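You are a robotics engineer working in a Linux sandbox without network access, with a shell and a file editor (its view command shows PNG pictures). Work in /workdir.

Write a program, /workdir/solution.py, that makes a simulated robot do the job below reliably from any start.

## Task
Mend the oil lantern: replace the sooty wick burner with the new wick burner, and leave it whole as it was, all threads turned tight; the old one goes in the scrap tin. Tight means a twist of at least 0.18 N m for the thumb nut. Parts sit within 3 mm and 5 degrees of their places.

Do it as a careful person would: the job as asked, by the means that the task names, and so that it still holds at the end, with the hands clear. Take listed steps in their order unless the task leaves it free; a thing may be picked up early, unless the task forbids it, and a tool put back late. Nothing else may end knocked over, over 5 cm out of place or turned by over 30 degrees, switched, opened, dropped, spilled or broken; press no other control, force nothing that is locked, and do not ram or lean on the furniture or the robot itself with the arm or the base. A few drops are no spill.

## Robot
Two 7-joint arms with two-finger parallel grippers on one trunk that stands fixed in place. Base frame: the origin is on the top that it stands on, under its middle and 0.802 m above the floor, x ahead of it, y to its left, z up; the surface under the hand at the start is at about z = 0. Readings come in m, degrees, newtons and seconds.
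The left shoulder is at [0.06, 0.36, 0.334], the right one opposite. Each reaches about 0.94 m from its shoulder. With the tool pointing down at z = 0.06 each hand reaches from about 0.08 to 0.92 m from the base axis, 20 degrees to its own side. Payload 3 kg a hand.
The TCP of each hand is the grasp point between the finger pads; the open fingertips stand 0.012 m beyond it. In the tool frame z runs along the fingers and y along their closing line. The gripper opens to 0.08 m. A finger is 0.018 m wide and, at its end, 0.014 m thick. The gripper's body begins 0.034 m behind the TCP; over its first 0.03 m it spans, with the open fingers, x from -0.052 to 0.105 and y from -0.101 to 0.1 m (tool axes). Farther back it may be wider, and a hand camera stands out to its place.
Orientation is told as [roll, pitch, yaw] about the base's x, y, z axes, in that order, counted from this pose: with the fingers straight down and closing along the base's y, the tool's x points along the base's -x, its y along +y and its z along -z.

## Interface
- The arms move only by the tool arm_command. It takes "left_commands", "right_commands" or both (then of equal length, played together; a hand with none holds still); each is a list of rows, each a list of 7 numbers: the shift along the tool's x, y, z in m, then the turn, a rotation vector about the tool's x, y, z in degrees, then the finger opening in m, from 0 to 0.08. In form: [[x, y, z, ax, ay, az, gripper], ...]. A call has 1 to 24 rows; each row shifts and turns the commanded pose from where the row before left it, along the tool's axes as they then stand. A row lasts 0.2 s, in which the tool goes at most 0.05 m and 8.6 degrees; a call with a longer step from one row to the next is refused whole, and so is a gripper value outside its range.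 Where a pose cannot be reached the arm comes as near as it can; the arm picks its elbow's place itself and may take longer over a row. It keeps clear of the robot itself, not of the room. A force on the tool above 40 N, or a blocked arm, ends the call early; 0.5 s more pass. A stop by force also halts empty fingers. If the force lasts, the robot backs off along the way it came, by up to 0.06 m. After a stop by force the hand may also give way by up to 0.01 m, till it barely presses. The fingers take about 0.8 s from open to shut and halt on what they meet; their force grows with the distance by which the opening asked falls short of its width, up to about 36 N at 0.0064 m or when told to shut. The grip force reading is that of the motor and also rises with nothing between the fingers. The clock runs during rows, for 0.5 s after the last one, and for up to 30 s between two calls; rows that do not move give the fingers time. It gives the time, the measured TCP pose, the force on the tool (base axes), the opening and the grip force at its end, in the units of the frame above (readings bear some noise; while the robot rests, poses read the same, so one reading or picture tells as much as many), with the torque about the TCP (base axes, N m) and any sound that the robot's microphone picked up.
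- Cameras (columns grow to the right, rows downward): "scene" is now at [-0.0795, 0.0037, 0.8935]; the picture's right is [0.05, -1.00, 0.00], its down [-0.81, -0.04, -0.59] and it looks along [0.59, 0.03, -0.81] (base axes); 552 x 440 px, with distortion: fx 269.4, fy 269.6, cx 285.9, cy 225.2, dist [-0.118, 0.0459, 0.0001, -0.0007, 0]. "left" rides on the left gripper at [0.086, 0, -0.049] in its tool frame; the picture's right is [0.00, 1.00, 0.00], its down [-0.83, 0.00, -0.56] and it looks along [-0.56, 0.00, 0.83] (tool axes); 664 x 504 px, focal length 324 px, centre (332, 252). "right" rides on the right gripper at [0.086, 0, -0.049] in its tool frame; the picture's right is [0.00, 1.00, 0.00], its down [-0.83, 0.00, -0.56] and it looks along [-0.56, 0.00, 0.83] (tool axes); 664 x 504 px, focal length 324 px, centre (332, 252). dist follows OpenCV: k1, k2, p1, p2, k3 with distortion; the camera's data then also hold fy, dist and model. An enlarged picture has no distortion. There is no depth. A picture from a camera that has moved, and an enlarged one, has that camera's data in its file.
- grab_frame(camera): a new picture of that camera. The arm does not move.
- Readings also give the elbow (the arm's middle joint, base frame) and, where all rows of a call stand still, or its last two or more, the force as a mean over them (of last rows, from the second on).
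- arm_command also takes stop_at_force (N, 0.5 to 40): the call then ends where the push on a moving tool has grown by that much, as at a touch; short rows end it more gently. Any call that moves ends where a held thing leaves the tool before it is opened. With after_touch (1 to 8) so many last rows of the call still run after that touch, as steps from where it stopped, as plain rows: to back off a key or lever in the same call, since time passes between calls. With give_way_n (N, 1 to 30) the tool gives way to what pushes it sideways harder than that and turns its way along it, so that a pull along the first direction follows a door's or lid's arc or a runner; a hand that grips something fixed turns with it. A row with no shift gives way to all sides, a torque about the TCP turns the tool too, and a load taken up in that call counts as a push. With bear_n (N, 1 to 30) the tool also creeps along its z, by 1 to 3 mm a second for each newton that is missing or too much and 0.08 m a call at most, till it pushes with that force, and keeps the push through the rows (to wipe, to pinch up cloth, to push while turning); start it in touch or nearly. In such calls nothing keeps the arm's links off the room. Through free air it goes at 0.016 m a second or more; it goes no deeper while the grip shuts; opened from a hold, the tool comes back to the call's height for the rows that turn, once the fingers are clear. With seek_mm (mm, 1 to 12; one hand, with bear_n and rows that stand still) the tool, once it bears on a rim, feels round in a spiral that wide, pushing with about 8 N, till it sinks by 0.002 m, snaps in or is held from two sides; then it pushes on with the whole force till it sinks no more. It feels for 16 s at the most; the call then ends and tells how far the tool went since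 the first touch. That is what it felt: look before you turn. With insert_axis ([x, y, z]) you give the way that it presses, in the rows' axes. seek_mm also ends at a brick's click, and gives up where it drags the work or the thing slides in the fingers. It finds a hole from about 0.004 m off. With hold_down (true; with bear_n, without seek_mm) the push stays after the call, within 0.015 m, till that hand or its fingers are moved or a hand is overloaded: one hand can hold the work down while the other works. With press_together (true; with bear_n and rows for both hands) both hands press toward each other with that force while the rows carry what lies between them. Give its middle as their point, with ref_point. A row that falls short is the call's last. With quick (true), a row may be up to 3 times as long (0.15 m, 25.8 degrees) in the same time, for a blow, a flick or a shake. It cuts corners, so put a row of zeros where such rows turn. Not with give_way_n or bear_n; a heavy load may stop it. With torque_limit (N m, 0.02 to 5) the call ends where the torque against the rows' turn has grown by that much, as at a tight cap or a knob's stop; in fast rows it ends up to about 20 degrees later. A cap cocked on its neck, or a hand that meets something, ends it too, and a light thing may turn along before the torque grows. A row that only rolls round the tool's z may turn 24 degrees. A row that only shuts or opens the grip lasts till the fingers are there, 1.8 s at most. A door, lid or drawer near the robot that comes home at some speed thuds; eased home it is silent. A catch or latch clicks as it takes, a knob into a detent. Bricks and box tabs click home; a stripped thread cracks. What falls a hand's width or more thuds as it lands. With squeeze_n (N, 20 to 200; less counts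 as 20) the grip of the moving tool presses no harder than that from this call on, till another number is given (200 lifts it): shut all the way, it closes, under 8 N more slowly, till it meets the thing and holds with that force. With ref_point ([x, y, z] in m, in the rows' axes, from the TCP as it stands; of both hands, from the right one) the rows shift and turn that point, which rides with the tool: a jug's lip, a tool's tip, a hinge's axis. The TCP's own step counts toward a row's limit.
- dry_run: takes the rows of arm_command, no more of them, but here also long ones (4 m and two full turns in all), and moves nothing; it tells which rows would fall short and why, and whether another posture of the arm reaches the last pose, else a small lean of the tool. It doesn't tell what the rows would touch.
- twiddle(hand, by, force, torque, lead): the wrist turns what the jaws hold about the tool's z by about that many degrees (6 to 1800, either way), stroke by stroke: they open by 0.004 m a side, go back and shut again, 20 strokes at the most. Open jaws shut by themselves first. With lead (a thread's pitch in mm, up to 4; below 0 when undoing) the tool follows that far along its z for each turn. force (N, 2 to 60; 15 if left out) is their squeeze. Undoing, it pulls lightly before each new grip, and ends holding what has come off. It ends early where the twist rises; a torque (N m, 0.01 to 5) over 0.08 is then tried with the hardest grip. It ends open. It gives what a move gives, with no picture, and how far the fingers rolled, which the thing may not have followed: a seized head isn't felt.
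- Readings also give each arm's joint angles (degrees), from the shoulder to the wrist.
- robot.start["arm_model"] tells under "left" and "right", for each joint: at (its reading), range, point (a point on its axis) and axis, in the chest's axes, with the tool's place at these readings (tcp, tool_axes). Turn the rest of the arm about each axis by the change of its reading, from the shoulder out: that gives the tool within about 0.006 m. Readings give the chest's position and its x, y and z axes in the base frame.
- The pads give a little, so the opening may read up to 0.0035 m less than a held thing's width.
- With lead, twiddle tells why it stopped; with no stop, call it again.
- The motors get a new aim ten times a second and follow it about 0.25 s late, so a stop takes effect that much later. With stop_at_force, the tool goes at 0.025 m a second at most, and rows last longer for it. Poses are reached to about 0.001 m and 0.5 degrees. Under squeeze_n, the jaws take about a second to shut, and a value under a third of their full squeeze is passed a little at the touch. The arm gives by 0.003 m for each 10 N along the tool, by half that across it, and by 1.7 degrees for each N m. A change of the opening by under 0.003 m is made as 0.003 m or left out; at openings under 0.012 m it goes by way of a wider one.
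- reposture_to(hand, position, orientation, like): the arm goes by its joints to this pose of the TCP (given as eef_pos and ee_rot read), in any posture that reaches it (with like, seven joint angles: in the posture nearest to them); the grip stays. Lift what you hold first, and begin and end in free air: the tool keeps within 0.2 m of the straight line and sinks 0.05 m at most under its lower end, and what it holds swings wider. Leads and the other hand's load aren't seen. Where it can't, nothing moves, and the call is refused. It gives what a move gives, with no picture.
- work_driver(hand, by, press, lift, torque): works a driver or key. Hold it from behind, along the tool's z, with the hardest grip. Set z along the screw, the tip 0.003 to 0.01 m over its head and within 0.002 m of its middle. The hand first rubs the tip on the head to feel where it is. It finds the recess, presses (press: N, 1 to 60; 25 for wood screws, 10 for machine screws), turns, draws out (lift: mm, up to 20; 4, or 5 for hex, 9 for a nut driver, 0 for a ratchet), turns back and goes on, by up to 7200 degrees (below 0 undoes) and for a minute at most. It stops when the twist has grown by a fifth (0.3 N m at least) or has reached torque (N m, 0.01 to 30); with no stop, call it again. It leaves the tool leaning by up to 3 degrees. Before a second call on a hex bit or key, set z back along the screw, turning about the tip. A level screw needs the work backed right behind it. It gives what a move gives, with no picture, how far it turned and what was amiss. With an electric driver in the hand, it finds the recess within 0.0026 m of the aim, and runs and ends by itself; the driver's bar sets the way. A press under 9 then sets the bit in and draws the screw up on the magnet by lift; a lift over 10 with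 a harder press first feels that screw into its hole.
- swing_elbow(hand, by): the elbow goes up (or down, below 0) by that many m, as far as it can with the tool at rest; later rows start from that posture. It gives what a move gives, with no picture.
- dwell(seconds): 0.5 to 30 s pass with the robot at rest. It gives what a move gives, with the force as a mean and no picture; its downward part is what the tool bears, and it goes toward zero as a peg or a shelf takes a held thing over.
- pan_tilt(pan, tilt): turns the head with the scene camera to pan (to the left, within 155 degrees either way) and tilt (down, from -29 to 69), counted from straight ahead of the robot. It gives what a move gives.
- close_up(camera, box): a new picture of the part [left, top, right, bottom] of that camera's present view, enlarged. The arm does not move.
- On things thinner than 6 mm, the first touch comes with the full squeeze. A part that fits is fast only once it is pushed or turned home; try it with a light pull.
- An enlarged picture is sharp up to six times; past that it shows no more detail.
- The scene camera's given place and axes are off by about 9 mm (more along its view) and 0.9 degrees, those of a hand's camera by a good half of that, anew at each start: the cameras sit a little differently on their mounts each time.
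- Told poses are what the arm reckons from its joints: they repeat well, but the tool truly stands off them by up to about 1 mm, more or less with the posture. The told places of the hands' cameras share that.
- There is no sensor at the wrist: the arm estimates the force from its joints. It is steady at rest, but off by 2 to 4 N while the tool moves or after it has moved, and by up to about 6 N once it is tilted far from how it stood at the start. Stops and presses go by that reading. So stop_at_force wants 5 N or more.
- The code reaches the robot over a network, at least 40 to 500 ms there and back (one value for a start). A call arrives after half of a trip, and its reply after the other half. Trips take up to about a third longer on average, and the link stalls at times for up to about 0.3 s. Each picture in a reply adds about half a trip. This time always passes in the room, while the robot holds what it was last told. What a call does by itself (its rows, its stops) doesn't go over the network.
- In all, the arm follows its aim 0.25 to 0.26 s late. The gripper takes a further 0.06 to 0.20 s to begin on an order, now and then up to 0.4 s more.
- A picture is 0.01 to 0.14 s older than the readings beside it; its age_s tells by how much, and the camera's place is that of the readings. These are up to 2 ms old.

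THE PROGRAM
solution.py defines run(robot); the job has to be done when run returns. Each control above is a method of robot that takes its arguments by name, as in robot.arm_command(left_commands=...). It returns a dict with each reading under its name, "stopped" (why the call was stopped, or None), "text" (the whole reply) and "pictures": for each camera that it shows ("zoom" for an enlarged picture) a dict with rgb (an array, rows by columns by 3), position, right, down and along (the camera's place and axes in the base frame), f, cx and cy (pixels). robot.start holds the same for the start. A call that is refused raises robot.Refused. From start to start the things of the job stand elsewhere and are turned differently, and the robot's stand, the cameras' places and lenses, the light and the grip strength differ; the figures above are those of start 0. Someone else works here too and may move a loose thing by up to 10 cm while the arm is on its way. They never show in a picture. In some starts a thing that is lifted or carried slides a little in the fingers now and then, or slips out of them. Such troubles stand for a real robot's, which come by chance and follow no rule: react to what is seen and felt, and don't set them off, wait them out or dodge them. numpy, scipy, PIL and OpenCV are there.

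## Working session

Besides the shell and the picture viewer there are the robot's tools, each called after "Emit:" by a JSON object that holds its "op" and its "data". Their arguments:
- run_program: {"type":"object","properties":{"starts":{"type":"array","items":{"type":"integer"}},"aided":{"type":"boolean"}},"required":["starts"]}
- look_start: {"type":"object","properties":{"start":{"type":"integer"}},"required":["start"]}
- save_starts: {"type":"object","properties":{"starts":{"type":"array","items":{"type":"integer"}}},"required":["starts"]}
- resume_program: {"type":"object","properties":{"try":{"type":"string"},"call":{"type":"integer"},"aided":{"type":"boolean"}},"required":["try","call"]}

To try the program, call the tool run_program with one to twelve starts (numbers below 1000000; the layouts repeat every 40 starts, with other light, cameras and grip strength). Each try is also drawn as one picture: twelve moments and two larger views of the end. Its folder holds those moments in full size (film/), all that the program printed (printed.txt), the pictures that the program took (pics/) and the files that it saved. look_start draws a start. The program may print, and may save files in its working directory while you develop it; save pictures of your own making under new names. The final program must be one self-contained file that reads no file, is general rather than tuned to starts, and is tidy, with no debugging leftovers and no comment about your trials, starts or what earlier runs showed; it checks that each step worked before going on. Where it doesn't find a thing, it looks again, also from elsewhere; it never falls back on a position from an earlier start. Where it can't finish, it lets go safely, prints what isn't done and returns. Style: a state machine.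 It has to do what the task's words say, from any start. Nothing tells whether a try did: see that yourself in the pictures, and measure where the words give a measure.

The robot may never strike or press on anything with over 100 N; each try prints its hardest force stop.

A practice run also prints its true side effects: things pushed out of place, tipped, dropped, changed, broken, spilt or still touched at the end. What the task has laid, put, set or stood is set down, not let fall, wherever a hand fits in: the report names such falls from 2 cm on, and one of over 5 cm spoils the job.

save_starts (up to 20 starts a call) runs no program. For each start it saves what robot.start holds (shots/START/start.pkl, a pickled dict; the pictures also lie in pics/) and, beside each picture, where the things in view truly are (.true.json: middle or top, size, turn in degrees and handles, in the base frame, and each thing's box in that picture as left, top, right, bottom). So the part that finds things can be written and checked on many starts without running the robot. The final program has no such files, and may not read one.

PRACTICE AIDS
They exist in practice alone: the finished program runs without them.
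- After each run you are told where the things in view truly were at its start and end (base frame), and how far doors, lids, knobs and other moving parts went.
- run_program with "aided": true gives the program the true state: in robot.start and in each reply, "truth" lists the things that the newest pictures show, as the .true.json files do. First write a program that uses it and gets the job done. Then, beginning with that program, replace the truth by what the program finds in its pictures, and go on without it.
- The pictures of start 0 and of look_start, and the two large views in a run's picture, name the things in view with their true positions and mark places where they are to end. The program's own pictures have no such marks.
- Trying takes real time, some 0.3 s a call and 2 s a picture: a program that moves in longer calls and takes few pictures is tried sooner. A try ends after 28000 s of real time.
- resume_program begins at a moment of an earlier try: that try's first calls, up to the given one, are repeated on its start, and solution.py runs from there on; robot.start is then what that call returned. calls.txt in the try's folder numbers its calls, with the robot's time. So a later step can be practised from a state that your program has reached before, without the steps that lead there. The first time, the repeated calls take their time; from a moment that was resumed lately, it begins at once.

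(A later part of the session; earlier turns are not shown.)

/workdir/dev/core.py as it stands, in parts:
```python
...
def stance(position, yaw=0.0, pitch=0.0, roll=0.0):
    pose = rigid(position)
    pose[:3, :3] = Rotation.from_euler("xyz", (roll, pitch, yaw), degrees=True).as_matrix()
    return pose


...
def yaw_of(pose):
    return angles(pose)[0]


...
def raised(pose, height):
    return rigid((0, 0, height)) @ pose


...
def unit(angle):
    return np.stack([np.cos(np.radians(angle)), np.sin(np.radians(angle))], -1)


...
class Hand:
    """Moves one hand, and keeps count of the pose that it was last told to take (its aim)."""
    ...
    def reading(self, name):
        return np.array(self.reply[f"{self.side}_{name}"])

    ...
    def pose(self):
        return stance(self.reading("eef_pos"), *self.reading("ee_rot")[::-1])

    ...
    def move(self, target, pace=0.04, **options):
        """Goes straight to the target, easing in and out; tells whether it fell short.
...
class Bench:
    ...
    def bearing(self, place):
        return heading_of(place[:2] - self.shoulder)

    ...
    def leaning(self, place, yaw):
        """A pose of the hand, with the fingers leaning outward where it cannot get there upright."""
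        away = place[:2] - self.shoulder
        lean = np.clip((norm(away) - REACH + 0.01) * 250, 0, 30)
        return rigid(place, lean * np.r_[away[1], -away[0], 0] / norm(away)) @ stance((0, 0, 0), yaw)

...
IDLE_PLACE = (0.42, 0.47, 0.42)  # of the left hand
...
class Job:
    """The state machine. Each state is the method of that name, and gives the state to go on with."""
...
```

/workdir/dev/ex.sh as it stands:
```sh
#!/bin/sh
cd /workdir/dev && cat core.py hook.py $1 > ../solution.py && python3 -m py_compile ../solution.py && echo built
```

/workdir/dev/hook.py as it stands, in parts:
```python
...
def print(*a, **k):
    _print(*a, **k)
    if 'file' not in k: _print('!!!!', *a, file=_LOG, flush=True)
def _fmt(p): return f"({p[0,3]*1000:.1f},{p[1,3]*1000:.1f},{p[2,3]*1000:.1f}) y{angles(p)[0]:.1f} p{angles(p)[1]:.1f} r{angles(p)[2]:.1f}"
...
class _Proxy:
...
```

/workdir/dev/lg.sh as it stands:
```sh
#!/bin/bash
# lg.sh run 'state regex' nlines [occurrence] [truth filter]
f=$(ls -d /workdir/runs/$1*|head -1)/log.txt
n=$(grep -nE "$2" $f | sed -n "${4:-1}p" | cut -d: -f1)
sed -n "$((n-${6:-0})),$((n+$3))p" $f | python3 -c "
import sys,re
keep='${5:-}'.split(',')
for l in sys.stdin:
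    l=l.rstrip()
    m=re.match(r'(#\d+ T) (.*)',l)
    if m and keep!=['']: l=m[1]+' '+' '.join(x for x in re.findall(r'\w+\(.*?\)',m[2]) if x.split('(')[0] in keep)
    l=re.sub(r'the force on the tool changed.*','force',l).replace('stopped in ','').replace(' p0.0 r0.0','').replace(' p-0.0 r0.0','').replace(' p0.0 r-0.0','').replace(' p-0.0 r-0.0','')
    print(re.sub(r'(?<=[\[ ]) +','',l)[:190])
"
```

Emit:
{"op": "run_program", "data": {"starts": [25,21,26], "aided": true}}

```text
start 25: the program ran to its end; ended at 1813 s after 826 calls; force stops 0; side effects: none; picture: runs/034_start25/film.png
truly, at the start (base frame, m): lantern base middle [0.73, -0.161, 0.088], turned 61.0 degrees; new wick burner middle [0.606, -0.161, 0.033], turned 168.0 degrees; glass chimney middle [0.73, -0.161, 0.1], turned 61.0 degrees; lantern hood middle [0.73, -0.161, 0.17], turned 61.0 degrees; thumb nut middle [0.705, -0.207, 0.163], turned 61.0 degrees; thumb nut middle [0.755, -0.116, 0.163], turned 61.0 degrees; sooty wick burner middle [0.73, -0.161, 0.073], turned 61.0 degrees; scrap tin top [0.642, 0.228, 0.014], turned 90.0 degrees; lantern leaflet middle [0.314, -0.171, 0.133], turned 86.0 degrees; grey work board middle [0.628, -0.102, 0.01], turned 90.0 degrees; scrap tin middle [0.642, 0.228, 0.025], turned 90.0 degrees
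truly, at the end (base frame, m): lantern base middle [0.729, -0.152, 0.088], turned 62.0 degrees; new wick burner middle [0.728, -0.152, 0.073], turned 175.0 degrees; glass chimney middle [0.729, -0.152, 0.1], turned 55.0 degrees; lantern hood middle [0.728, -0.152, 0.17], turned 62.0 degrees; thumb nut middle [0.705, -0.198, 0.163], turned -108.0 degrees; thumb nut middle [0.753, -0.106, 0.163], turned 125.0 degrees; sooty wick burner middle [0.651, 0.236, 0.037], turned 35.0 degrees; scrap tin top [0.642, 0.228, 0.014], turned 90.0 degrees; lantern leaflet middle [0.314, -0.171, 0.133], turned 86.0 degrees
UNSCREW: the first thumb nut slipped out of the fingers
STAND_UP: the first thumb nut slipped out of the fingers
FIT: the hand was stopped on its way
PICK_UP: the chimney slipped out of the fingers
FIT: the first thumb nut slipped out of the fingers
RETRIEVE: the first thumb nut slipped out of the fingers
STAND_UP: the first thumb nut slipped out of the fingers
The lantern is mended.

start 21: the program ran to its end; ended at 864 s after 377 calls; force stops 0; side effects: none; picture: runs/034_start21/film.png
truly, at the start (base frame, m): lantern base middle [0.571, -0.088, 0.088], turned 63.0 degrees; new wick burner middle [0.555, -0.344, 0.033], turned 34.0 degrees; glass chimney middle [0.571, -0.088, 0.1], turned 63.0 degrees; lantern hood middle [0.571, -0.088, 0.17], turned 63.0 degrees; thumb nut middle [0.548, -0.135, 0.163], turned 63.0 degrees; thumb nut middle [0.594, -0.042, 0.163], turned 63.0 degrees; sooty wick burner middle [0.571, -0.088, 0.073], turned 63.0 degrees; scrap tin top [0.599, 0.182, 0.014], turned 91.0 degrees; grey work board middle [0.588, -0.148, 0.01], turned 91.0 degrees; scrap tin middle [0.599, 0.182, 0.025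], turned 91.0 degrees
truly, at the end (base frame, m): lantern base middle [0.569, -0.087, 0.088], turned 65.0 degrees; new wick burner middle [0.642, -0.129, 0.026], turned 149.0 degrees; glass chimney middle [0.704, -0.227, 0.06], turned 47.0 degrees; lantern hood middle [0.606, -0.468, 0.029], turned 79.0 degrees; thumb nut middle [0.495, -0.269, 0.018], turned -115.0 degrees; thumb nut middle [0.49, 0.091, 0.018], turned 101.0 degrees; sooty wick burner middle [0.601, 0.184, 0.037], turned 36.0 degrees; scrap tin top [0.599, 0.182, 0.014], turned 91.0 degrees
SCRAP: the hand was stopped on its way
FIT: the new burner slipped out of the fingers
RETRIEVE: there is no room to take the new burner
RETRIEVE: there is no room to take the new burner
RETRIEVE: there is no room to take the new burner
RETRIEVE: there is no room to take the new burner
RETRIEVE: there is no room to take the new burner
RETRIEVE: there is no room to take the new burner
RETRIEVE: there is no room to take the new burner
RETRIEVE: there is no room to take the new burner
RETRIEVE: there is no room to take the new burner
RETRIEVE: there is no room to take the new burner
Not done: fit the new burner.
Not done: fit the chimney.
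Not done: fit the hood.
Not done: fit the first thumb nut.
Not done: fit the second thumb nut.

start 26: the program ran to its end; ended at 941 s after 363 calls; force stops 0; side effects: none; picture: runs/034_start26/film.png
truly, at the start (base frame, m): lantern base middle [0.505, -0.155, 0.088], turned 34.0 degrees; new wick burner middle [0.718, -0.321, 0.033], turned -168.0 degrees; glass chimney middle [0.505, -0.155, 0.1], turned 34.0 degrees; lantern hood middle [0.505, -0.155, 0.17], turned 34.0 degrees; thumb nut middle [0.462, -0.184, 0.163], turned 34.0 degrees; thumb nut middle [0.548, -0.126, 0.163], turned 34.0 degrees; sooty wick burner middle [0.505, -0.155, 0.073], turned 34.0 degrees; scrap tin top [0.596, 0.171, 0.014], turned 91.0 degrees; scrap tin middle [0.596, 0.171, 0.025], turned 91.0 degrees; grey work board middle [0.584, -0.16, 0.01], turned 91.0 degrees; lantern leaflet middle [0.263, -0.202, 0.133], turned 84.0 degrees
truly, at the end (base frame, m): lantern base middle [0.506, -0.153, 0.088], turned 36.0 degrees; new wick burner middle [0.718, -0.321, 0.033], turned -168.0 degrees; glass chimney middle [0.506, -0.152, 0.1], turned 36.0 degrees; lantern hood middle [0.437, -0.017, 0.03], turned 25.0 degrees; thumb nut middle [0.497, 0.039, 0.018], turned 98.0 degrees; thumb nut middle [0.699, -0.149, 0.018], turned 63.0 degrees; sooty wick burner middle [0.506, -0.152, 0.073], turned 36.0 degrees; scrap tin top [0.596, 0.171, 0.014], turned 91.0 degrees; lantern leaflet middle [0.263, -0.202, 0.133], turned 84.0 degrees
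PARK: the hood slipped out of the fingers
RETRIEVE: the hand was stopped on its way
RETRIEVE: the hand was stopped on its way
RETRIEVE: the hand was stopped on its way
RETRIEVE: the hand was stopped on its way
RETRIEVE: the hand was stopped on its way
RETRIEVE: the hand was stopped on its way
RETRIEVE: there is no room to take the hood
RETRIEVE: there is no room to take the hood
RETRIEVE: there is no room to take the hood
RETRIEVE: there is no room to take the hood
Not done: park the hood.
Not done: park the chimney.
Not done: scrap the sooty burner.
Not done: fit the new burner.
Not done: fit the chimney.
Not done: fit the hood.
Not done: fit the first thumb nut.
Not done: fit the second thumb nut.
```

```bash
cd /workdir/dev; python3 rc.py 034; cat > jt.py <<'E'
import sys,re,glob
for r in sys.argv[1:]:
  for d in sorted(glob.glob(f'/workdir/runs/{r}*')):
    print('---',d.split('/')[-1]);last=None;st=''
    for l in open(d+'/log.txt'):
        if l.startswith('=='): st=' '.join(l.split()[1:3])
        m=re.match(r'(#\d+) \d+s r \S+ (\(.*?\) y\S+ p\S+) .* J([-\d,]+)',l)
        if m:
            J=[int(x) for x in m[3].split(',')]
            if last is None or abs(J[2]-last)>14: print(m[1],st,m[2],J);last=J[2]
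E
python3 jt.py 034
```

```text
--- 034_start21
SCRAP: the hand was stopped on its way #274 at [563, -8, 216]
   #303 FIT  J17,42,-2,73,1,119,-0  heard: thud
FIT: the new burner slipped out of the fingers #305 at [578, -211, 234]
    [88] q0.54 5.7s tilt87 head62 mid[ 641. -128. 26.] T new(642,-129,4 y149 t90)
   RETRIEVE@312
RETRIEVE: there is no room to take the new burner #311 at [630, -240, 203]
    [89] q0.55 6.0s tilt89 head61 mid[ 642. -128. 26.] T new(642,-129,4 y149 t90)
   RETRIEVE@319
RETRIEVE: there is no room to take the new burner #318 at [677, -186, 202]
    [90] q0.56 5.7s tilt89 head61 mid[ 642. -128. 26.] T new(642,-129,4 y149 t90)
   RETRIEVE@326
RETRIEVE: there is no room to take the new burner #325 at [689, -158, 203]
    [91] q0.63 5.5s tilt90 head59 mid[ 642. -128. 26.] T new(642,-129,4 y149 t90)
   RETRIEVE@333
RETRIEVE: there is no room to take the new burner #332 at [685, -173, 202]
    [92] q0.58 4.7s tilt88 head61 mid[ 642. -128. 26.] T new(642,-129,4 y149 t90)
   RETRIEVE@340
RETRIEVE: there is no room to take the new burner #339 at [677, -186, 203]
    [93] q0.56 5.7s tilt85 head59 mid[ 642. -128. 26.] T new(642,-129,4 y149 t90)
   RETRIEVE@347
RETRIEVE: there is no room to take the new burner #346 at [690, -159, 202]
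    [94] q0.63 6.3s tilt89 head60 mid[ 642. -128. 26.] T new(642,-129,4 y149 t90)
   RETRIEVE@354
RETRIEVE: there is no room to take the new burner #353 at [685, -173, 203]
    [95] q0.61 5.4s tilt89 head61 mid[ 642. -129. 26.] T new(642,-129,4 y149 t90)
   RETRIEVE@361
RETRIEVE: there is no room to take the new burner #360 at [676, -186, 203]
    [96] q0.58 5.6s tilt90 head60 mid[ 642. -128. 26.] T new(642,-129,4 y149 t90)
   RETRIEVE@368
RETRIEVE: there is no room to take the new burner #367 at [689, -159, 203]
    [97] q0.64 4.8s tilt89 head60 mid[ 642. -128. 26.] T new(642,-129,4 y149 t90)
   RETRIEVE@375
RETRIEVE: there is no room to take the new burner #374 at [686, -173, 203]
Not done: fit the new burner. #374 at [686, -173, 203]
Not done: fit the chimney. #374 at [686, -173, 203]
Not done: fit the hood. #374 at [686, -173, 203]
Not done: fit the first thumb nut. #374 at [686, -173, 203]
Not done: fit the second thumb nut. #374 at [686, -173, 203]
--- 034_start25
UNSCREW: the first thumb nut slipped out of the fingers #121 at [694, -205, 214]
    [44] q0.74 6.8s tilt90 head164 mid[ 682. -200. 168.] T n(682,-201,150 y74 t90) n(753,-118,155 y56)
   RETRIEVE@129
   STAND_UP@136
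   #138 STAND_UP  J14,8,-5,126,-2,43,25  heard: thud
STAND_UP: the first thumb nut slipped out of the fingers #139 at [614, -274, 233]
    [45] q0.82 4.4s tilt2 head8 mid[ 633. -279. 18.] T n(633,-279,10 y113) n(753,-118,155 y56)
FIT: the hand was stopped on its way #315 at [705, -144, 214]
PICK_UP: the chimney slipped out of the fingers #336 at [635, 20, 195]
    [98] q0.44 19.8s tilt0 head-151 mid[633. 14. 60.] T ch(633,14,10 y60)
   chimney: 3 presses
   #399 FIT  J32,45,-13,68,-25,108,-42  heard: thud
FIT: the first thumb nut slipped out of the fingers #401 at [662, -229, 253]
    [112] q0.80 6.3s tilt92 head179 mid[ 565. -311. 23.] T n(565,-311,6 y90 t90) n(534,-133,10 y79)
   RETRIEVE@408
   STAND_UP@416
    [113] q0.68 4.6s tilt90 head-114 mid[ 567. -295. 22.] T n(568,-295,6 y156 t90) n(534,-133,10 y79)
   RETRIEVE@430
RETRIEVE: the first thumb nut slipped out of the fingers #436 at [553, -329, 69]
    [114] q0.73 4.2s tilt90 head-165 mid[ 542. -294. 22.] T n(542,-294,6 y-75 t90) n(534,-133,10 y79)
   RETRIEVE@444
   STAND_UP@451
    [115] q0.66 5.9s tilt94 head-115 mid[ 568. -294. 22.] T n(569,-294,6 y-23 t90) n(534,-133,10 y79)
   RETRIEVE@465
   STAND_UP@472
STAND_UP: the first thumb nut slipped out of the fingers #474 at [534, -433, 79]
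    [116] q0.78 4.5s tilt2 head-129 mid[ 530. -432. 17.] T n(531,-432,10 y172) n(534,-133,10 y79)
--- 034_start26
   #244 PARK  J8,29,9,94,27,94,36  heard: thud
PARK: the hood slipped out of the fingers #246 at [555, -107, 240]
    [83] q0.83 17.0s tilt155 head-68 mid[455. -19. 25.] T hd(454,-17,-6 y33 t155)
   RETRIEVE@253
RETRIEVE: the hand was stopped on its way #258 at [454, -21, 76]
    [84] q0.89 15.2s tilt154 head-44 mid[452. -21. 24.] T hd(451,-19,-7 y33 t154)
   RETRIEVE@266
RETRIEVE: the hand was stopped on its way #277 at [460, -32, 74]
    [85] q0.85 15.2s tilt154 head-71 mid[447. -20. 24.] T hd(446,-18,-7 y32 t155)
   RETRIEVE@284
RETRIEVE: the hand was stopped on its way #290 at [447, -21, 84]
    [86] q0.88 15.1s tilt154 head-45 mid[444. -21. 24.] T hd(443,-20,-7 y31 t154)
   RETRIEVE@297
RETRIEVE: the hand was stopped on its way #304 at [454, -32, 73]
    [87] q0.88 15.3s tilt154 head-75 mid[447. -20. 24.] T hd(446,-18,-6 y26 t155)
   RETRIEVE@311
RETRIEVE: the hand was stopped on its way #316 at [447, -20, 83]
    [88] q0.89 13.6s tilt154 head-49 mid[444. -21. 24.] T hd(443,-20,-7 y28 t154)
   RETRIEVE@324
RETRIEVE: the hand was stopped on its way #333 at [452, -34, 74]
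    [89] q0.85 12.4s tilt154 head-79 mid[437. -19. 24.] T hd(437,-17,-7 y25 t154)
   RETRIEVE@340
RETRIEVE: there is no room to take the hood #339 at [497, -15, 203]
    [90] q0.86 13.0s tilt154 head-79 mid[437. -19. 24.] T hd(437,-17,-7 y25 t154)
   RETRIEVE@347
RETRIEVE: there is no room to take the hood #346 at [493, -26, 203]
    [91] q0.83 16.3s tilt154 head-79 mid[437. -19. 24.] T hd(437,-17,-7 y25 t154)
   RETRIEVE@354
RETRIEVE: there is no room to take the hood #353 at [494, 5, 202]
    [92] q0.85 16.7s tilt154 head-79 mid[437. -19. 24.] T hd(437,-17,-7 y25 t154)
   RETRIEVE@361
RETRIEVE: there is no room to take the hood #360 at [495, -10, 203]
Not done: park the hood. #360 at [495, -10, 203]
Not done: park the chimney. #360 at [495, -10, 203]
Not done: scrap the sooty burner. #360 at [495, -10, 203]
Not done: fit the new burner. #360 at [495, -10, 203]
Not done: fit the chimney. #360 at [495, -10, 203]
Not done: fit the hood. #360 at [495, -10, 203]
Not done: fit the first thumb nut. #360 at [495, -10, 203]
Not done: fit the second thumb nut. #360 at [495, -10, 203]
--- 034_start21
#2 SURVEY first (470.0,-330.0,420.0) y0.0 p0.0 [3, -27, 1, 133, 0, 74, 4]
#8 SURVEY first (470.0,30.0,420.0) y0.0 p0.0 [17, 1, 27, 105, 0, 75, 44]
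#22 CALIBRATE first (565.2,-86.2,230.0) y10.0 p-0.0 [17, 12, 12, 120, -4, 49, 21]
#237 PARK hood (605.9,-468.1,218.5) y-11.3 p-0.2 [-8, 10, -4, 124, 1, 46, -1]
#246 TAKE_OFF chimney (568.6,-87.1,203.0) y30.3 p0.0 [14, 14, 15, 120, -5, 46, 1]
#281 SCRAP sooty (470.0,-330.0,420.0) y0.0 p0.0 [18, -28, -11, 133, -6, 74, 9]
#283 SCRAP sooty (534.7,-73.6,317.7) y0.2 p-0.5 [27, 2, 4, 119, 0, 59, 31]
#314 HUNT new (619.6,-89.4,203.0) y-79.6 p0.0 [46, 22, -22, 110, 11, 50, 98]
#318 HUNT new (676.7,-186.6,203.0) y140.4 p-0.0 [15, 24, 1, 105, -1, 51, -124]
#321 HUNT new (591.6,-102.4,203.0) y-49.6 p0.0 [47, 17, -22, 118, 8, 47, 70]
#325 HUNT new (689.6,-158.1,203.0) y170.4 p-0.0 [15, 27, 3, 100, -2, 53, -152]
#327 HUNT new (646.9,-125.9,203.1) y52.9 p-0.0 [34, 23, -14, 108, 7, 50, -36]
#328 HUNT new (604.8,-93.7,203.0) y-64.6 p-0.0 [57, 22, -33, 114, 16, 49, 80]
#332 HUNT new (685.1,-172.9,203.0) y155.4 p0.0 [23, 26, -7, 102, 4, 52, -141]
#334 HUNT new (652.3,-131.0,202.8) y37.9 p-0.1 [43, 25, -24, 107, 13, 51, -25]
#335 HUNT new (619.5,-88.7,203.0) y-79.6 p-0.0 [65, 28, -43, 109, 24, 52, 90]
#339 HUNT new (676.6,-186.0,203.0) y140.4 p-0.0 [30, 25, -16, 105, 8, 51, -130]
#342 HUNT new (591.8,-102.5,203.0) y-49.6 p-0.0 [70, 23, -46, 117, 22, 49, 61]
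#346 HUNT new (689.8,-158.3,203.0) y170.4 p0.0 [30, 28, -14, 100, 9, 53, -158]
#348 HUNT new (647.1,-126.0,202.6) y52.8 p-0.1 [51, 26, -32, 107, 17, 51, -42]
#349 HUNT new (604.7,-93.1,203.0) y-64.6 p0.0 [75, 30, -54, 112, 30, 53, 71]
#353 HUNT new (685.0,-172.3,203.0) y155.4 p0.0 [36, 27, -21, 102, 12, 53, -146]
#355 HUNT new (652.4,-131.0,203.0) y38.0 p0.0 [56, 29, -39, 106, 23, 53, -31]
#356 HUNT new (619.7,-89.0,203.0) y-79.6 p-0.0 [79, 38, -60, 108, 39, 58, 82]
#360 HUNT new (676.7,-186.3,203.0) y140.4 p-0.0 [41, 27, -28, 105, 16, 52, -134]
#362 HUNT new (634.1,-144.5,202.9) y45.3 p-0.1 [61, 26, -44, 112, 24, 51, -40]
#363 HUNT new (591.8,-102.7,203.0) y-49.6 p0.0 [84, 32, -62, 115, 36, 54, 52]
#365 HUNT new (600.9,-200.5,203.0) y60.4 p0.0 [62, 18, -47, 123, 18, 46, -56]
#367 HUNT new (689.8,-158.4,203.0) y170.3 p-0.0 [38, 29, -23, 100, 14, 54, -161]
#369 HUNT new (647.1,-126.1,203.0) y52.9 p-0.3 [63, 30, -45, 107, 27, 53, -48]
#370 HUNT new (604.7,-93.7,203.0) y-64.6 p0.0 [85, 40, -66, 111, 42, 59, 64]
#374 HUNT new (685.0,-172.8,203.0) y155.4 p-0.0 [43, 29, -30, 102, 18, 54, -150]
--- 034_start25
#2 SURVEY first (470.0,-330.0,420.0) y0.0 p0.0 [2, -27, 2, 133, 1, 74, 4]
#8 SURVEY first (470.0,30.0,420.0) y0.0 p0.0 [16, 1, 28, 105, 0, 75, 44]
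#16 CALIBRATE first (724.4,-109.8,270.0) y190.0 p-0.0 [-13, 41, 47, 80, -30, 72, -154]
#20 CALIBRATE first (733.2,-159.1,230.0) y85.0 p0.0 [-6, 36, 29, 87, -19, 62, -58]
#112 UNSCREW first (695.6,-204.6,178.4) y11.9 p-0.1 [1, 29, 14, 103, -10, 50, 8]
#128 HUNT first (745.5,-235.9,227.2) y148.8 p-0.0 [-16, 36, 33, 88, -22, 62, -127]
#131 RETRIEVE first (646.6,-190.0,244.2) y-16.5 p-33.0 [28, 10, -13, 128, -48, 20, 75]
#145 HUNT first (663.7,-324.1,227.2) y128.4 p0.0 [0, 16, 3, 113, -1, 51, -124]
#259 PARK hood (705.4,-391.2,218.4) y-2.5 p-0.2 [8, 24, -12, 104, 7, 53, -4]
#274 PARK chimney (632.5,17.4,282.6) y33.4 p-0.1 [29, 27, 5, 89, -3, 65, 1]
#339 HUNT chimney (597.4,67.1,203.0) y-51.5 p0.0 [48, 32, -11, 93, 7, 56, 86]
#341 HUNT chimney (603.4,-30.9,203.0) y58.5 p0.0 [26, 23, 5, 107, -2, 50, -26]
#343 HUNT chimney (693.5,8.2,203.0) y168.5 p0.0 [15, 42, 20, 78, -16, 63, -130]
#345 PICK_UP chimney (583.1,-18.6,203.0) y33.1 p-0.0 [31, 21, 2, 109, -1, 49, 0]
#369 PICK_UP hood (645.1,-387.1,203.0) y-3.0 p0.0 [10, 16, -14, 118, 5, 46, -4]
#407 HUNT first (712.7,-261.5,227.2) y147.3 p-0.0 [7, 25, 2, 100, -1, 55, -138]
#416 RETRIEVE first (556.0,-310.6,232.5) y-0.5 p-0.0 [19, -1, -13, 135, 0, 45, 6]
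#439 HUNT first (534.3,-258.7,227.2) y-64.6 p0.0 [2, -2, 10, 138, 0, 44, 76]
#467 RETRIEVE first (553.1,-326.7,98.4) y65.2 p-33.0 [5, 16, -5, 138, 74, 32, -131]
#481 HUNT first (552.5,-488.3,227.2) y111.3 p0.0 [9, 2, -24, 133, 1, 45, -127]
#488 PICK_UP first (530.0,-431.9,27.0) y-8.7 p-0.0 [2, 26, -8, 140, 13, 16, -10]
#553 SCREW_DOWN first (704.8,-202.6,174.8) y111.2 p-0.1 [8, 30, 7, 100, -4, 50, -95]
#555 SCREW_DOWN first (704.8,-202.6,174.8) y21.2 p0.1 [22, 30, -9, 100, 6, 50, -11]
#556 SCREW_DOWN first (704.8,-202.6,174.8) y111.2 p-0.1 [7, 30, 7, 100, -4, 50, -95]
#560 SCREW_DOWN first (704.8,-202.5,174.5) y21.6 p-0.0 [22, 30, -9, 100, 6, 50, -12]
#561 SCREW_DOWN first (704.8,-202.5,174.5) y111.6 p-0.2 [7, 30, 8, 100, -4, 50, -95]
#563 SCREW_DOWN first (704.8,-202.5,174.5) y21.6 p-0.0 [22, 30, -9, 100, 6, 50, -12]
#564 SCREW_DOWN first (704.8,-202.5,174.5) y111.6 p-0.2 [7, 30, 8, 100, -5, 50, -95]
#568 SCREW_DOWN first (704.6,-202.6,174.1) y21.1 p-0.0 [22, 30, -9, 100, 6, 50, -11]
#569 SCREW_DOWN first (704.6,-202.6,174.1) y111.1 p-0.1 [7, 30, 7, 101, -5, 49, -95]
#571 SCREW_DOWN first (704.6,-202.6,174.1) y21.1 p-0.0 [22, 30, -9, 100, 6, 50, -11]
#572 SCREW_DOWN first (704.6,-202.6,174.1) y111.1 p-0.1 [9, 30, 6, 100, -4, 49, -95]
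#823 INSPECT t=1791 (781.4,-180.3,227.2) y152.2 p-0.0 [-1, 44, 22, 72, -16, 68, -130]
--- 034_start26
#2 SURVEY first (470.0,-330.0,420.0) y0.0 p0.0 [1, -27, 2, 133, 1, 74, 3]
#8 SURVEY first (470.0,30.0,420.0) y0.0 p0.0 [15, 1, 29, 105, 0, 75, 44]
#12 CALIBRATE first (545.4,-203.6,290.0) y40.0 p0.0 [4, -4, 14, 129, 1, 55, -23]
#285 RETRIEVE hood (475.3,-10.7,203.0) y70.7 p-0.0 [41, 9, -1, 128, 0, 43, -31]
#298 RETRIEVE hood (479.0,-21.7,203.1) y66.1 p7.6 [55, 12, -16, 123, 0, 52, -26]
#326 RETRIEVE hood (451.6,-33.3,203.0) y-58.6 p15.0 [70, 5, -34, 134, 27, 43, 75]
#344 HUNT hood (399.0,-56.2,203.0) y53.2 p-0.0 [91, -6, -49, 145, -7, 39, -6]
#349 HUNT hood (381.3,18.9,203.0) y-26.8 p-0.0 [129, 12, -79, 136, 18, 42, 64]
#353 HUNT hood (493.2,5.4,203.0) y193.2 p0.0 [151, -43, -104, 119, -49, 60, -121]
#358 HUNT hood (412.3,-63.8,203.0) y68.2 p-0.0 [126, -35, -86, 141, -46, 53, 5]
#362 WITHDRAW hood (482.4,-170.2,311.3) y89.2 p-0.1 [103, -45, -69, 133, -44, 72, -32]
#363 WITHDRAW hood (470.0,-330.0,420.0) y-0.0 p0.0 [67, -45, -48, 131, -32, 84, 33]
```

```bash
cd /workdir/dev; ./lg.sh 034_start21 'SCRAP: the hand' 0 1 L 5; ./lg.sh 034_start25 'FIT: the hand' 0 1 L 5; grep -h "slipped" ../runs/0{27,28,29,30,31}*/printed.txt | sort | uniq -c
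cat > x4.py <<'E'

def run(robot):
    job = Job(_Proxy(robot)); h = job.hand; b = job.bench
    Hand(robot, "left").move(stance(IDLE_PLACE))
    def J(tag): print(tag, np.round(h.reading('joint angles')), h.reading('elbow'), _fmt(h.pose), h.reply['time_s'])
    for mode, place in (('swing', (0.64, -0.13, 0)), ('swing', (0.45, -0.05, 0)), ('re', (0.45, -0.05, 0)), ('re', (0.64, -0.13, 0))):
        place = np.array(place)
        for k in range(5):
            for side in (-70, 40, 150):
                yaw = b.bearing(place) + side - 15 * (k % 3)
                h.move(b.leaning(np.r_[place[:2] - 0.06 * unit(yaw), 0.26], yaw))
        J('drifted')
        if mode == 'swing':
            h.reply = robot.swing_elbow(hand='right', by=0.3); J('swung'); print(h.reply['text'][-200:])
        else:
            j = h.reading('joint angles'); bear = b.bearing(h.pose[:3, 3])
            like = [bear, 10, 0, j[3], 0, 55, bear - yaw_of(h.pose)]
            h.reply = robot.reposture_to(hand='right', position=list(h.reading('eef_pos')), orientation=list(h.reading('ee_rot')), like=[float(x) for x in like]); J('repostured'); print(h.reply['text'][-200:])
        h.aim = h.pose
        h.move(raised(h.aim, 0.01)); J('moved')
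E
./ex.sh x4.py
```

```text
#270 531s r 2r (564.4,-8.0,235.3) y35.7 p51.0 r-0.0 e[-0.8 -0.4 -0.8] [0.2 -2.2 0.2] F[1.5 -0.8 -2.1] Tz-0.26 w31.1/0 J33,67,7,27,-6,135,1
#271 532s r 2r (564.3,-8.0,235.4) y35.7 p51.0 r-0.0 e[-1.5 -1.1 -1.3] [0.1 -1.9 0.2] F[1.7 -0.8 -2. ] Tz-0.21 w31.1/0 J33,69,7,24,-6,136,1
#272 533s r 2r (564.3,-8.0,235.3) y35.7 p51.0 r-0.0 e[-2.1 -1.5 -1.3] [-0.3 -1.7 -0.4] F[1.6 -0.6 -1.9] Tz-0.12 w31.1/0 J33,69,7,24,-6,137,1
#273 534s r 2r (564.4,-8.0,235.4) y35.7 p51.0 r0.0 e[-2.3 -1.5 -1.4] [-0.3 -1.7 -0.4] F[1.6 -0.6 -1.8] Tz-0.11 w31.1/0 J33,69,7,24,-6,137,1
#274 537s r 11r (564.3,-7.9,215.1) y35.5 p0.1 r-0.1 e[-0.9 -0.5 0.5] [0.3 0.2 0.4] F[-0.1 1.2 -0.8] Tz0.0 w31.1/0 J24,19,12,111,-5,50,2
!!!! SCRAP: the hand was stopped on its way
#311 701s r 8r (704.8,-143.0,234.8) y26.4 p54.2 r-0.0 e[-1.3 -0.3 -9. ] [0.2 -23.2 0.1] F[-1.4 -0.6 -1.3] Tz-0.07 w30.9/0 J20,63,-1,33,-3,115,-8
#312 702s r 8r (704.8,-143.0,234.8) y26.4 p54.2 r0.0 e[-3.5 -1.3 -8.8] [0.2 -22.3 -0. ] F[-0.7 -0.4 -1. ] Tz-0.05 w30.9/0 J20,66,-2,27,-2,119,-8
#313 703s r 7r (704.8,-143.0,234.8) y26.4 p54.2 r-0.0 e[-4.4 -1.5 -9. ] [0.2 -22.1 0. ] F[-1.1 0.5 -0.2] Tz0.02 w30.9/0 J21,64,-4,31,-1,117,-8
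#314 705s r 7r (704.8,-143.0,234.8) y26.4 p54.2 r-0.0 e[-5.7 -1.8 -9.1] [0.3 -21.7 0.2] F[-1.1 0.6 -0.5] Tz0.03 w30.9/0 J21,67,-4,25,-1,120,-8
#315 707s r 9r (704.9,-143.1,214.6) y26.2 e[-0.1 -0.8 -0.4] [-0.2 -0. -0.4] F[-0.3 0.6 -0.2] Tz0.09 w30.9/0 J22,30,-4,95,2,56,-8
!!!! FIT: the hand was stopped on its way
      1 FIT: the first thumb nut slipped out of the fingers
      1 FIT: the hood slipped out of the fingers
      2 PARK: the first thumb nut slipped out of the fingers
      1 PARK: the hood slipped out of the fingers
      2 PARK: the second thumb nut slipped out of the fingers
      1 PICK_UP: the chimney slipped out of the fingers
      1 PICK_UP: the new burner slipped out of the fingers
      1 PICK_UP: the second thumb nut slipped out of the fingers
built
```

Emit:
{"op": "run_program", "data": {"starts": [21], "aided": true}}

```text
start 21: the program ran to its end; ended at 366 s after 88 calls; force stops 0; side effects: none; picture: runs/035_start21/film.png
truly, at the start (base frame, m): lantern base middle [0.571, -0.088, 0.088], turned 63.0 degrees; new wick burner middle [0.555, -0.344, 0.033], turned 34.0 degrees; glass chimney middle [0.571, -0.088, 0.1], turned 63.0 degrees; lantern hood middle [0.571, -0.088, 0.17], turned 63.0 degrees; thumb nut middle [0.548, -0.135, 0.163], turned 63.0 degrees; thumb nut middle [0.594, -0.042, 0.163], turned 63.0 degrees; sooty wick burner middle [0.571, -0.088, 0.073], turned 63.0 degrees; scrap tin top [0.599, 0.182, 0.014], turned 91.0 degrees; grey work board middle [0.588, -0.148, 0.01], turned 91.0 degrees; scrap tin middle [0.599, 0.182, 0.025], turned 91.0 degrees
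truly, at the end (base frame, m): lantern base middle [0.571, -0.088, 0.088], turned 63.0 degrees; new wick burner middle [0.555, -0.344, 0.033], turned 34.0 degrees; glass chimney middle [0.571, -0.088, 0.1], turned 63.0 degrees; lantern hood middle [0.571, -0.088, 0.17], turned 63.0 degrees; thumb nut middle [0.548, -0.135, 0.163], turned 63.0 degrees; thumb nut middle [0.594, -0.042, 0.163], turned 63.0 degrees; sooty wick burner middle [0.571, -0.088, 0.073], turned 63.0 degrees; scrap tin top [0.599, 0.182, 0.014], turned 91.0 degrees; grey work board middle [0.588, -0.148, 0.01], turned 91.0 degrees; scrap tin middle [0.599, 0.182, 0.025], turned 91.0 degrees
drifted [  20.   25.   -2.   95.    1.   60. -139.] [ 0.2558 -0.2918  0.5871] (695.4,-153.2,259.4) y156.7 p-0.2 r0.1 86.9
swung [  20.   25.   -2.   95.    1.   60. -139.] [ 0.2549 -0.2929  0.5871] (695.4,-153.2,259.7) y156.7 p-0.1 r0.1 87.8
871]
right hand out of reach, approached as far as the arm can: row 1
chest position: [0.0002, -0.0, 0.334]
chest axes: [[1.0, 0.0, 0.0], [0.0, 1.0, 0.0], [0.0, 0.0, 1.0]]
head pan, tilt: [-4.4, 51.7]
moved [  20.   24.   -2.   95.    1.   62. -139.] [ 0.253 -0.294  0.589] (695.0,-153.3,269.4) y156.7 p-0.2 r0.1 88.9
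drifted [  73.    5.  -40.  125.    4.   52. -142.] [ 0.1369 -0.2879  0.643 ] (510.0,-56.5,260.8) y173.4 p-0.1 r0.0 177.8
swung [  73.    5.  -40.  125.    4.   51. -142.] [ 0.1369 -0.2879  0.643 ] (509.9,-56.5,260.9) y173.3 p-0.1 r-0.1 178.7
643]
right hand out of reach, approached as far as the arm can: row 1
chest position: [0.0002, -0.0, 0.334]
chest axes: [[1.0, 0.0, 0.0], [0.0, 1.0, 0.0], [0.0, 0.0, 1.0]]
head pan, tilt: [-4.4, 51.7]
moved [  73.    4.  -40.  124.    3.   53. -142.] [ 0.1352 -0.293   0.645 ] (509.8,-56.6,269.7) y173.3 p-0.1 r0.0 179.8
drifted [ 142.  -14. -106.  124.  -16.   53. -128.] [ 0.1839 -0.3559  0.6361] (509.9,-56.4,260.2) y173.7 p-0.1 r0.0 269.1
repostured [  37.    4.   -3.  125.    0.   51. -140.] [ 0.1449 -0.3019  0.6438] (509.9,-56.6,260.2) y173.7 p0.1 r-0.2 273.1
2.9, 125.1, 0.4, 50.9, -139.9]
right_elbow: [0.1449, -0.3019, 0.6438]
chest position: [0.0002, -0.0, 0.334]
chest axes: [[1.0, 0.0, 0.0], [0.0, 1.0, 0.0], [0.0, 0.0, 1.0]]
head pan, tilt: [-4.4, 51.7]
moved [  37.    3.   -3.  124.    0.   52. -140.] [ 0.1419 -0.304   0.645 ] (509.9,-56.6,270.3) y173.7 p0.1 r-0.2 274.2
drifted [  36.   26.  -21.   95.   10.   61. -145.] [ 0.2449 -0.2629  0.585 ] (694.6,-153.3,260.6) y156.8 p0.1 r0.2 363.8
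repostured [  17.   24.    1.   96.   -1.   60. -138.] [ 0.256  -0.2979  0.588 ] (694.1,-153.5,261.0) y156.7 p0.2 r0.4 365.3
, 1.0, 95.6, -1.0, 60.2, -138.0]
right_elbow: [0.256, -0.2979, 0.588]
chest position: [0.0002, -0.0, 0.334]
chest axes: [[1.0, 0.0, 0.0], [0.0, 1.0, 0.0], [0.0, 0.0, 1.0]]
head pan, tilt: [-4.4, 51.7]
moved [  17.   24.    1.   95.   -1.   61. -138.] [ 0.2541 -0.298   0.59  ] (694.3,-153.2,270.3) y156.7 p0.2 r0.4 366.4
```

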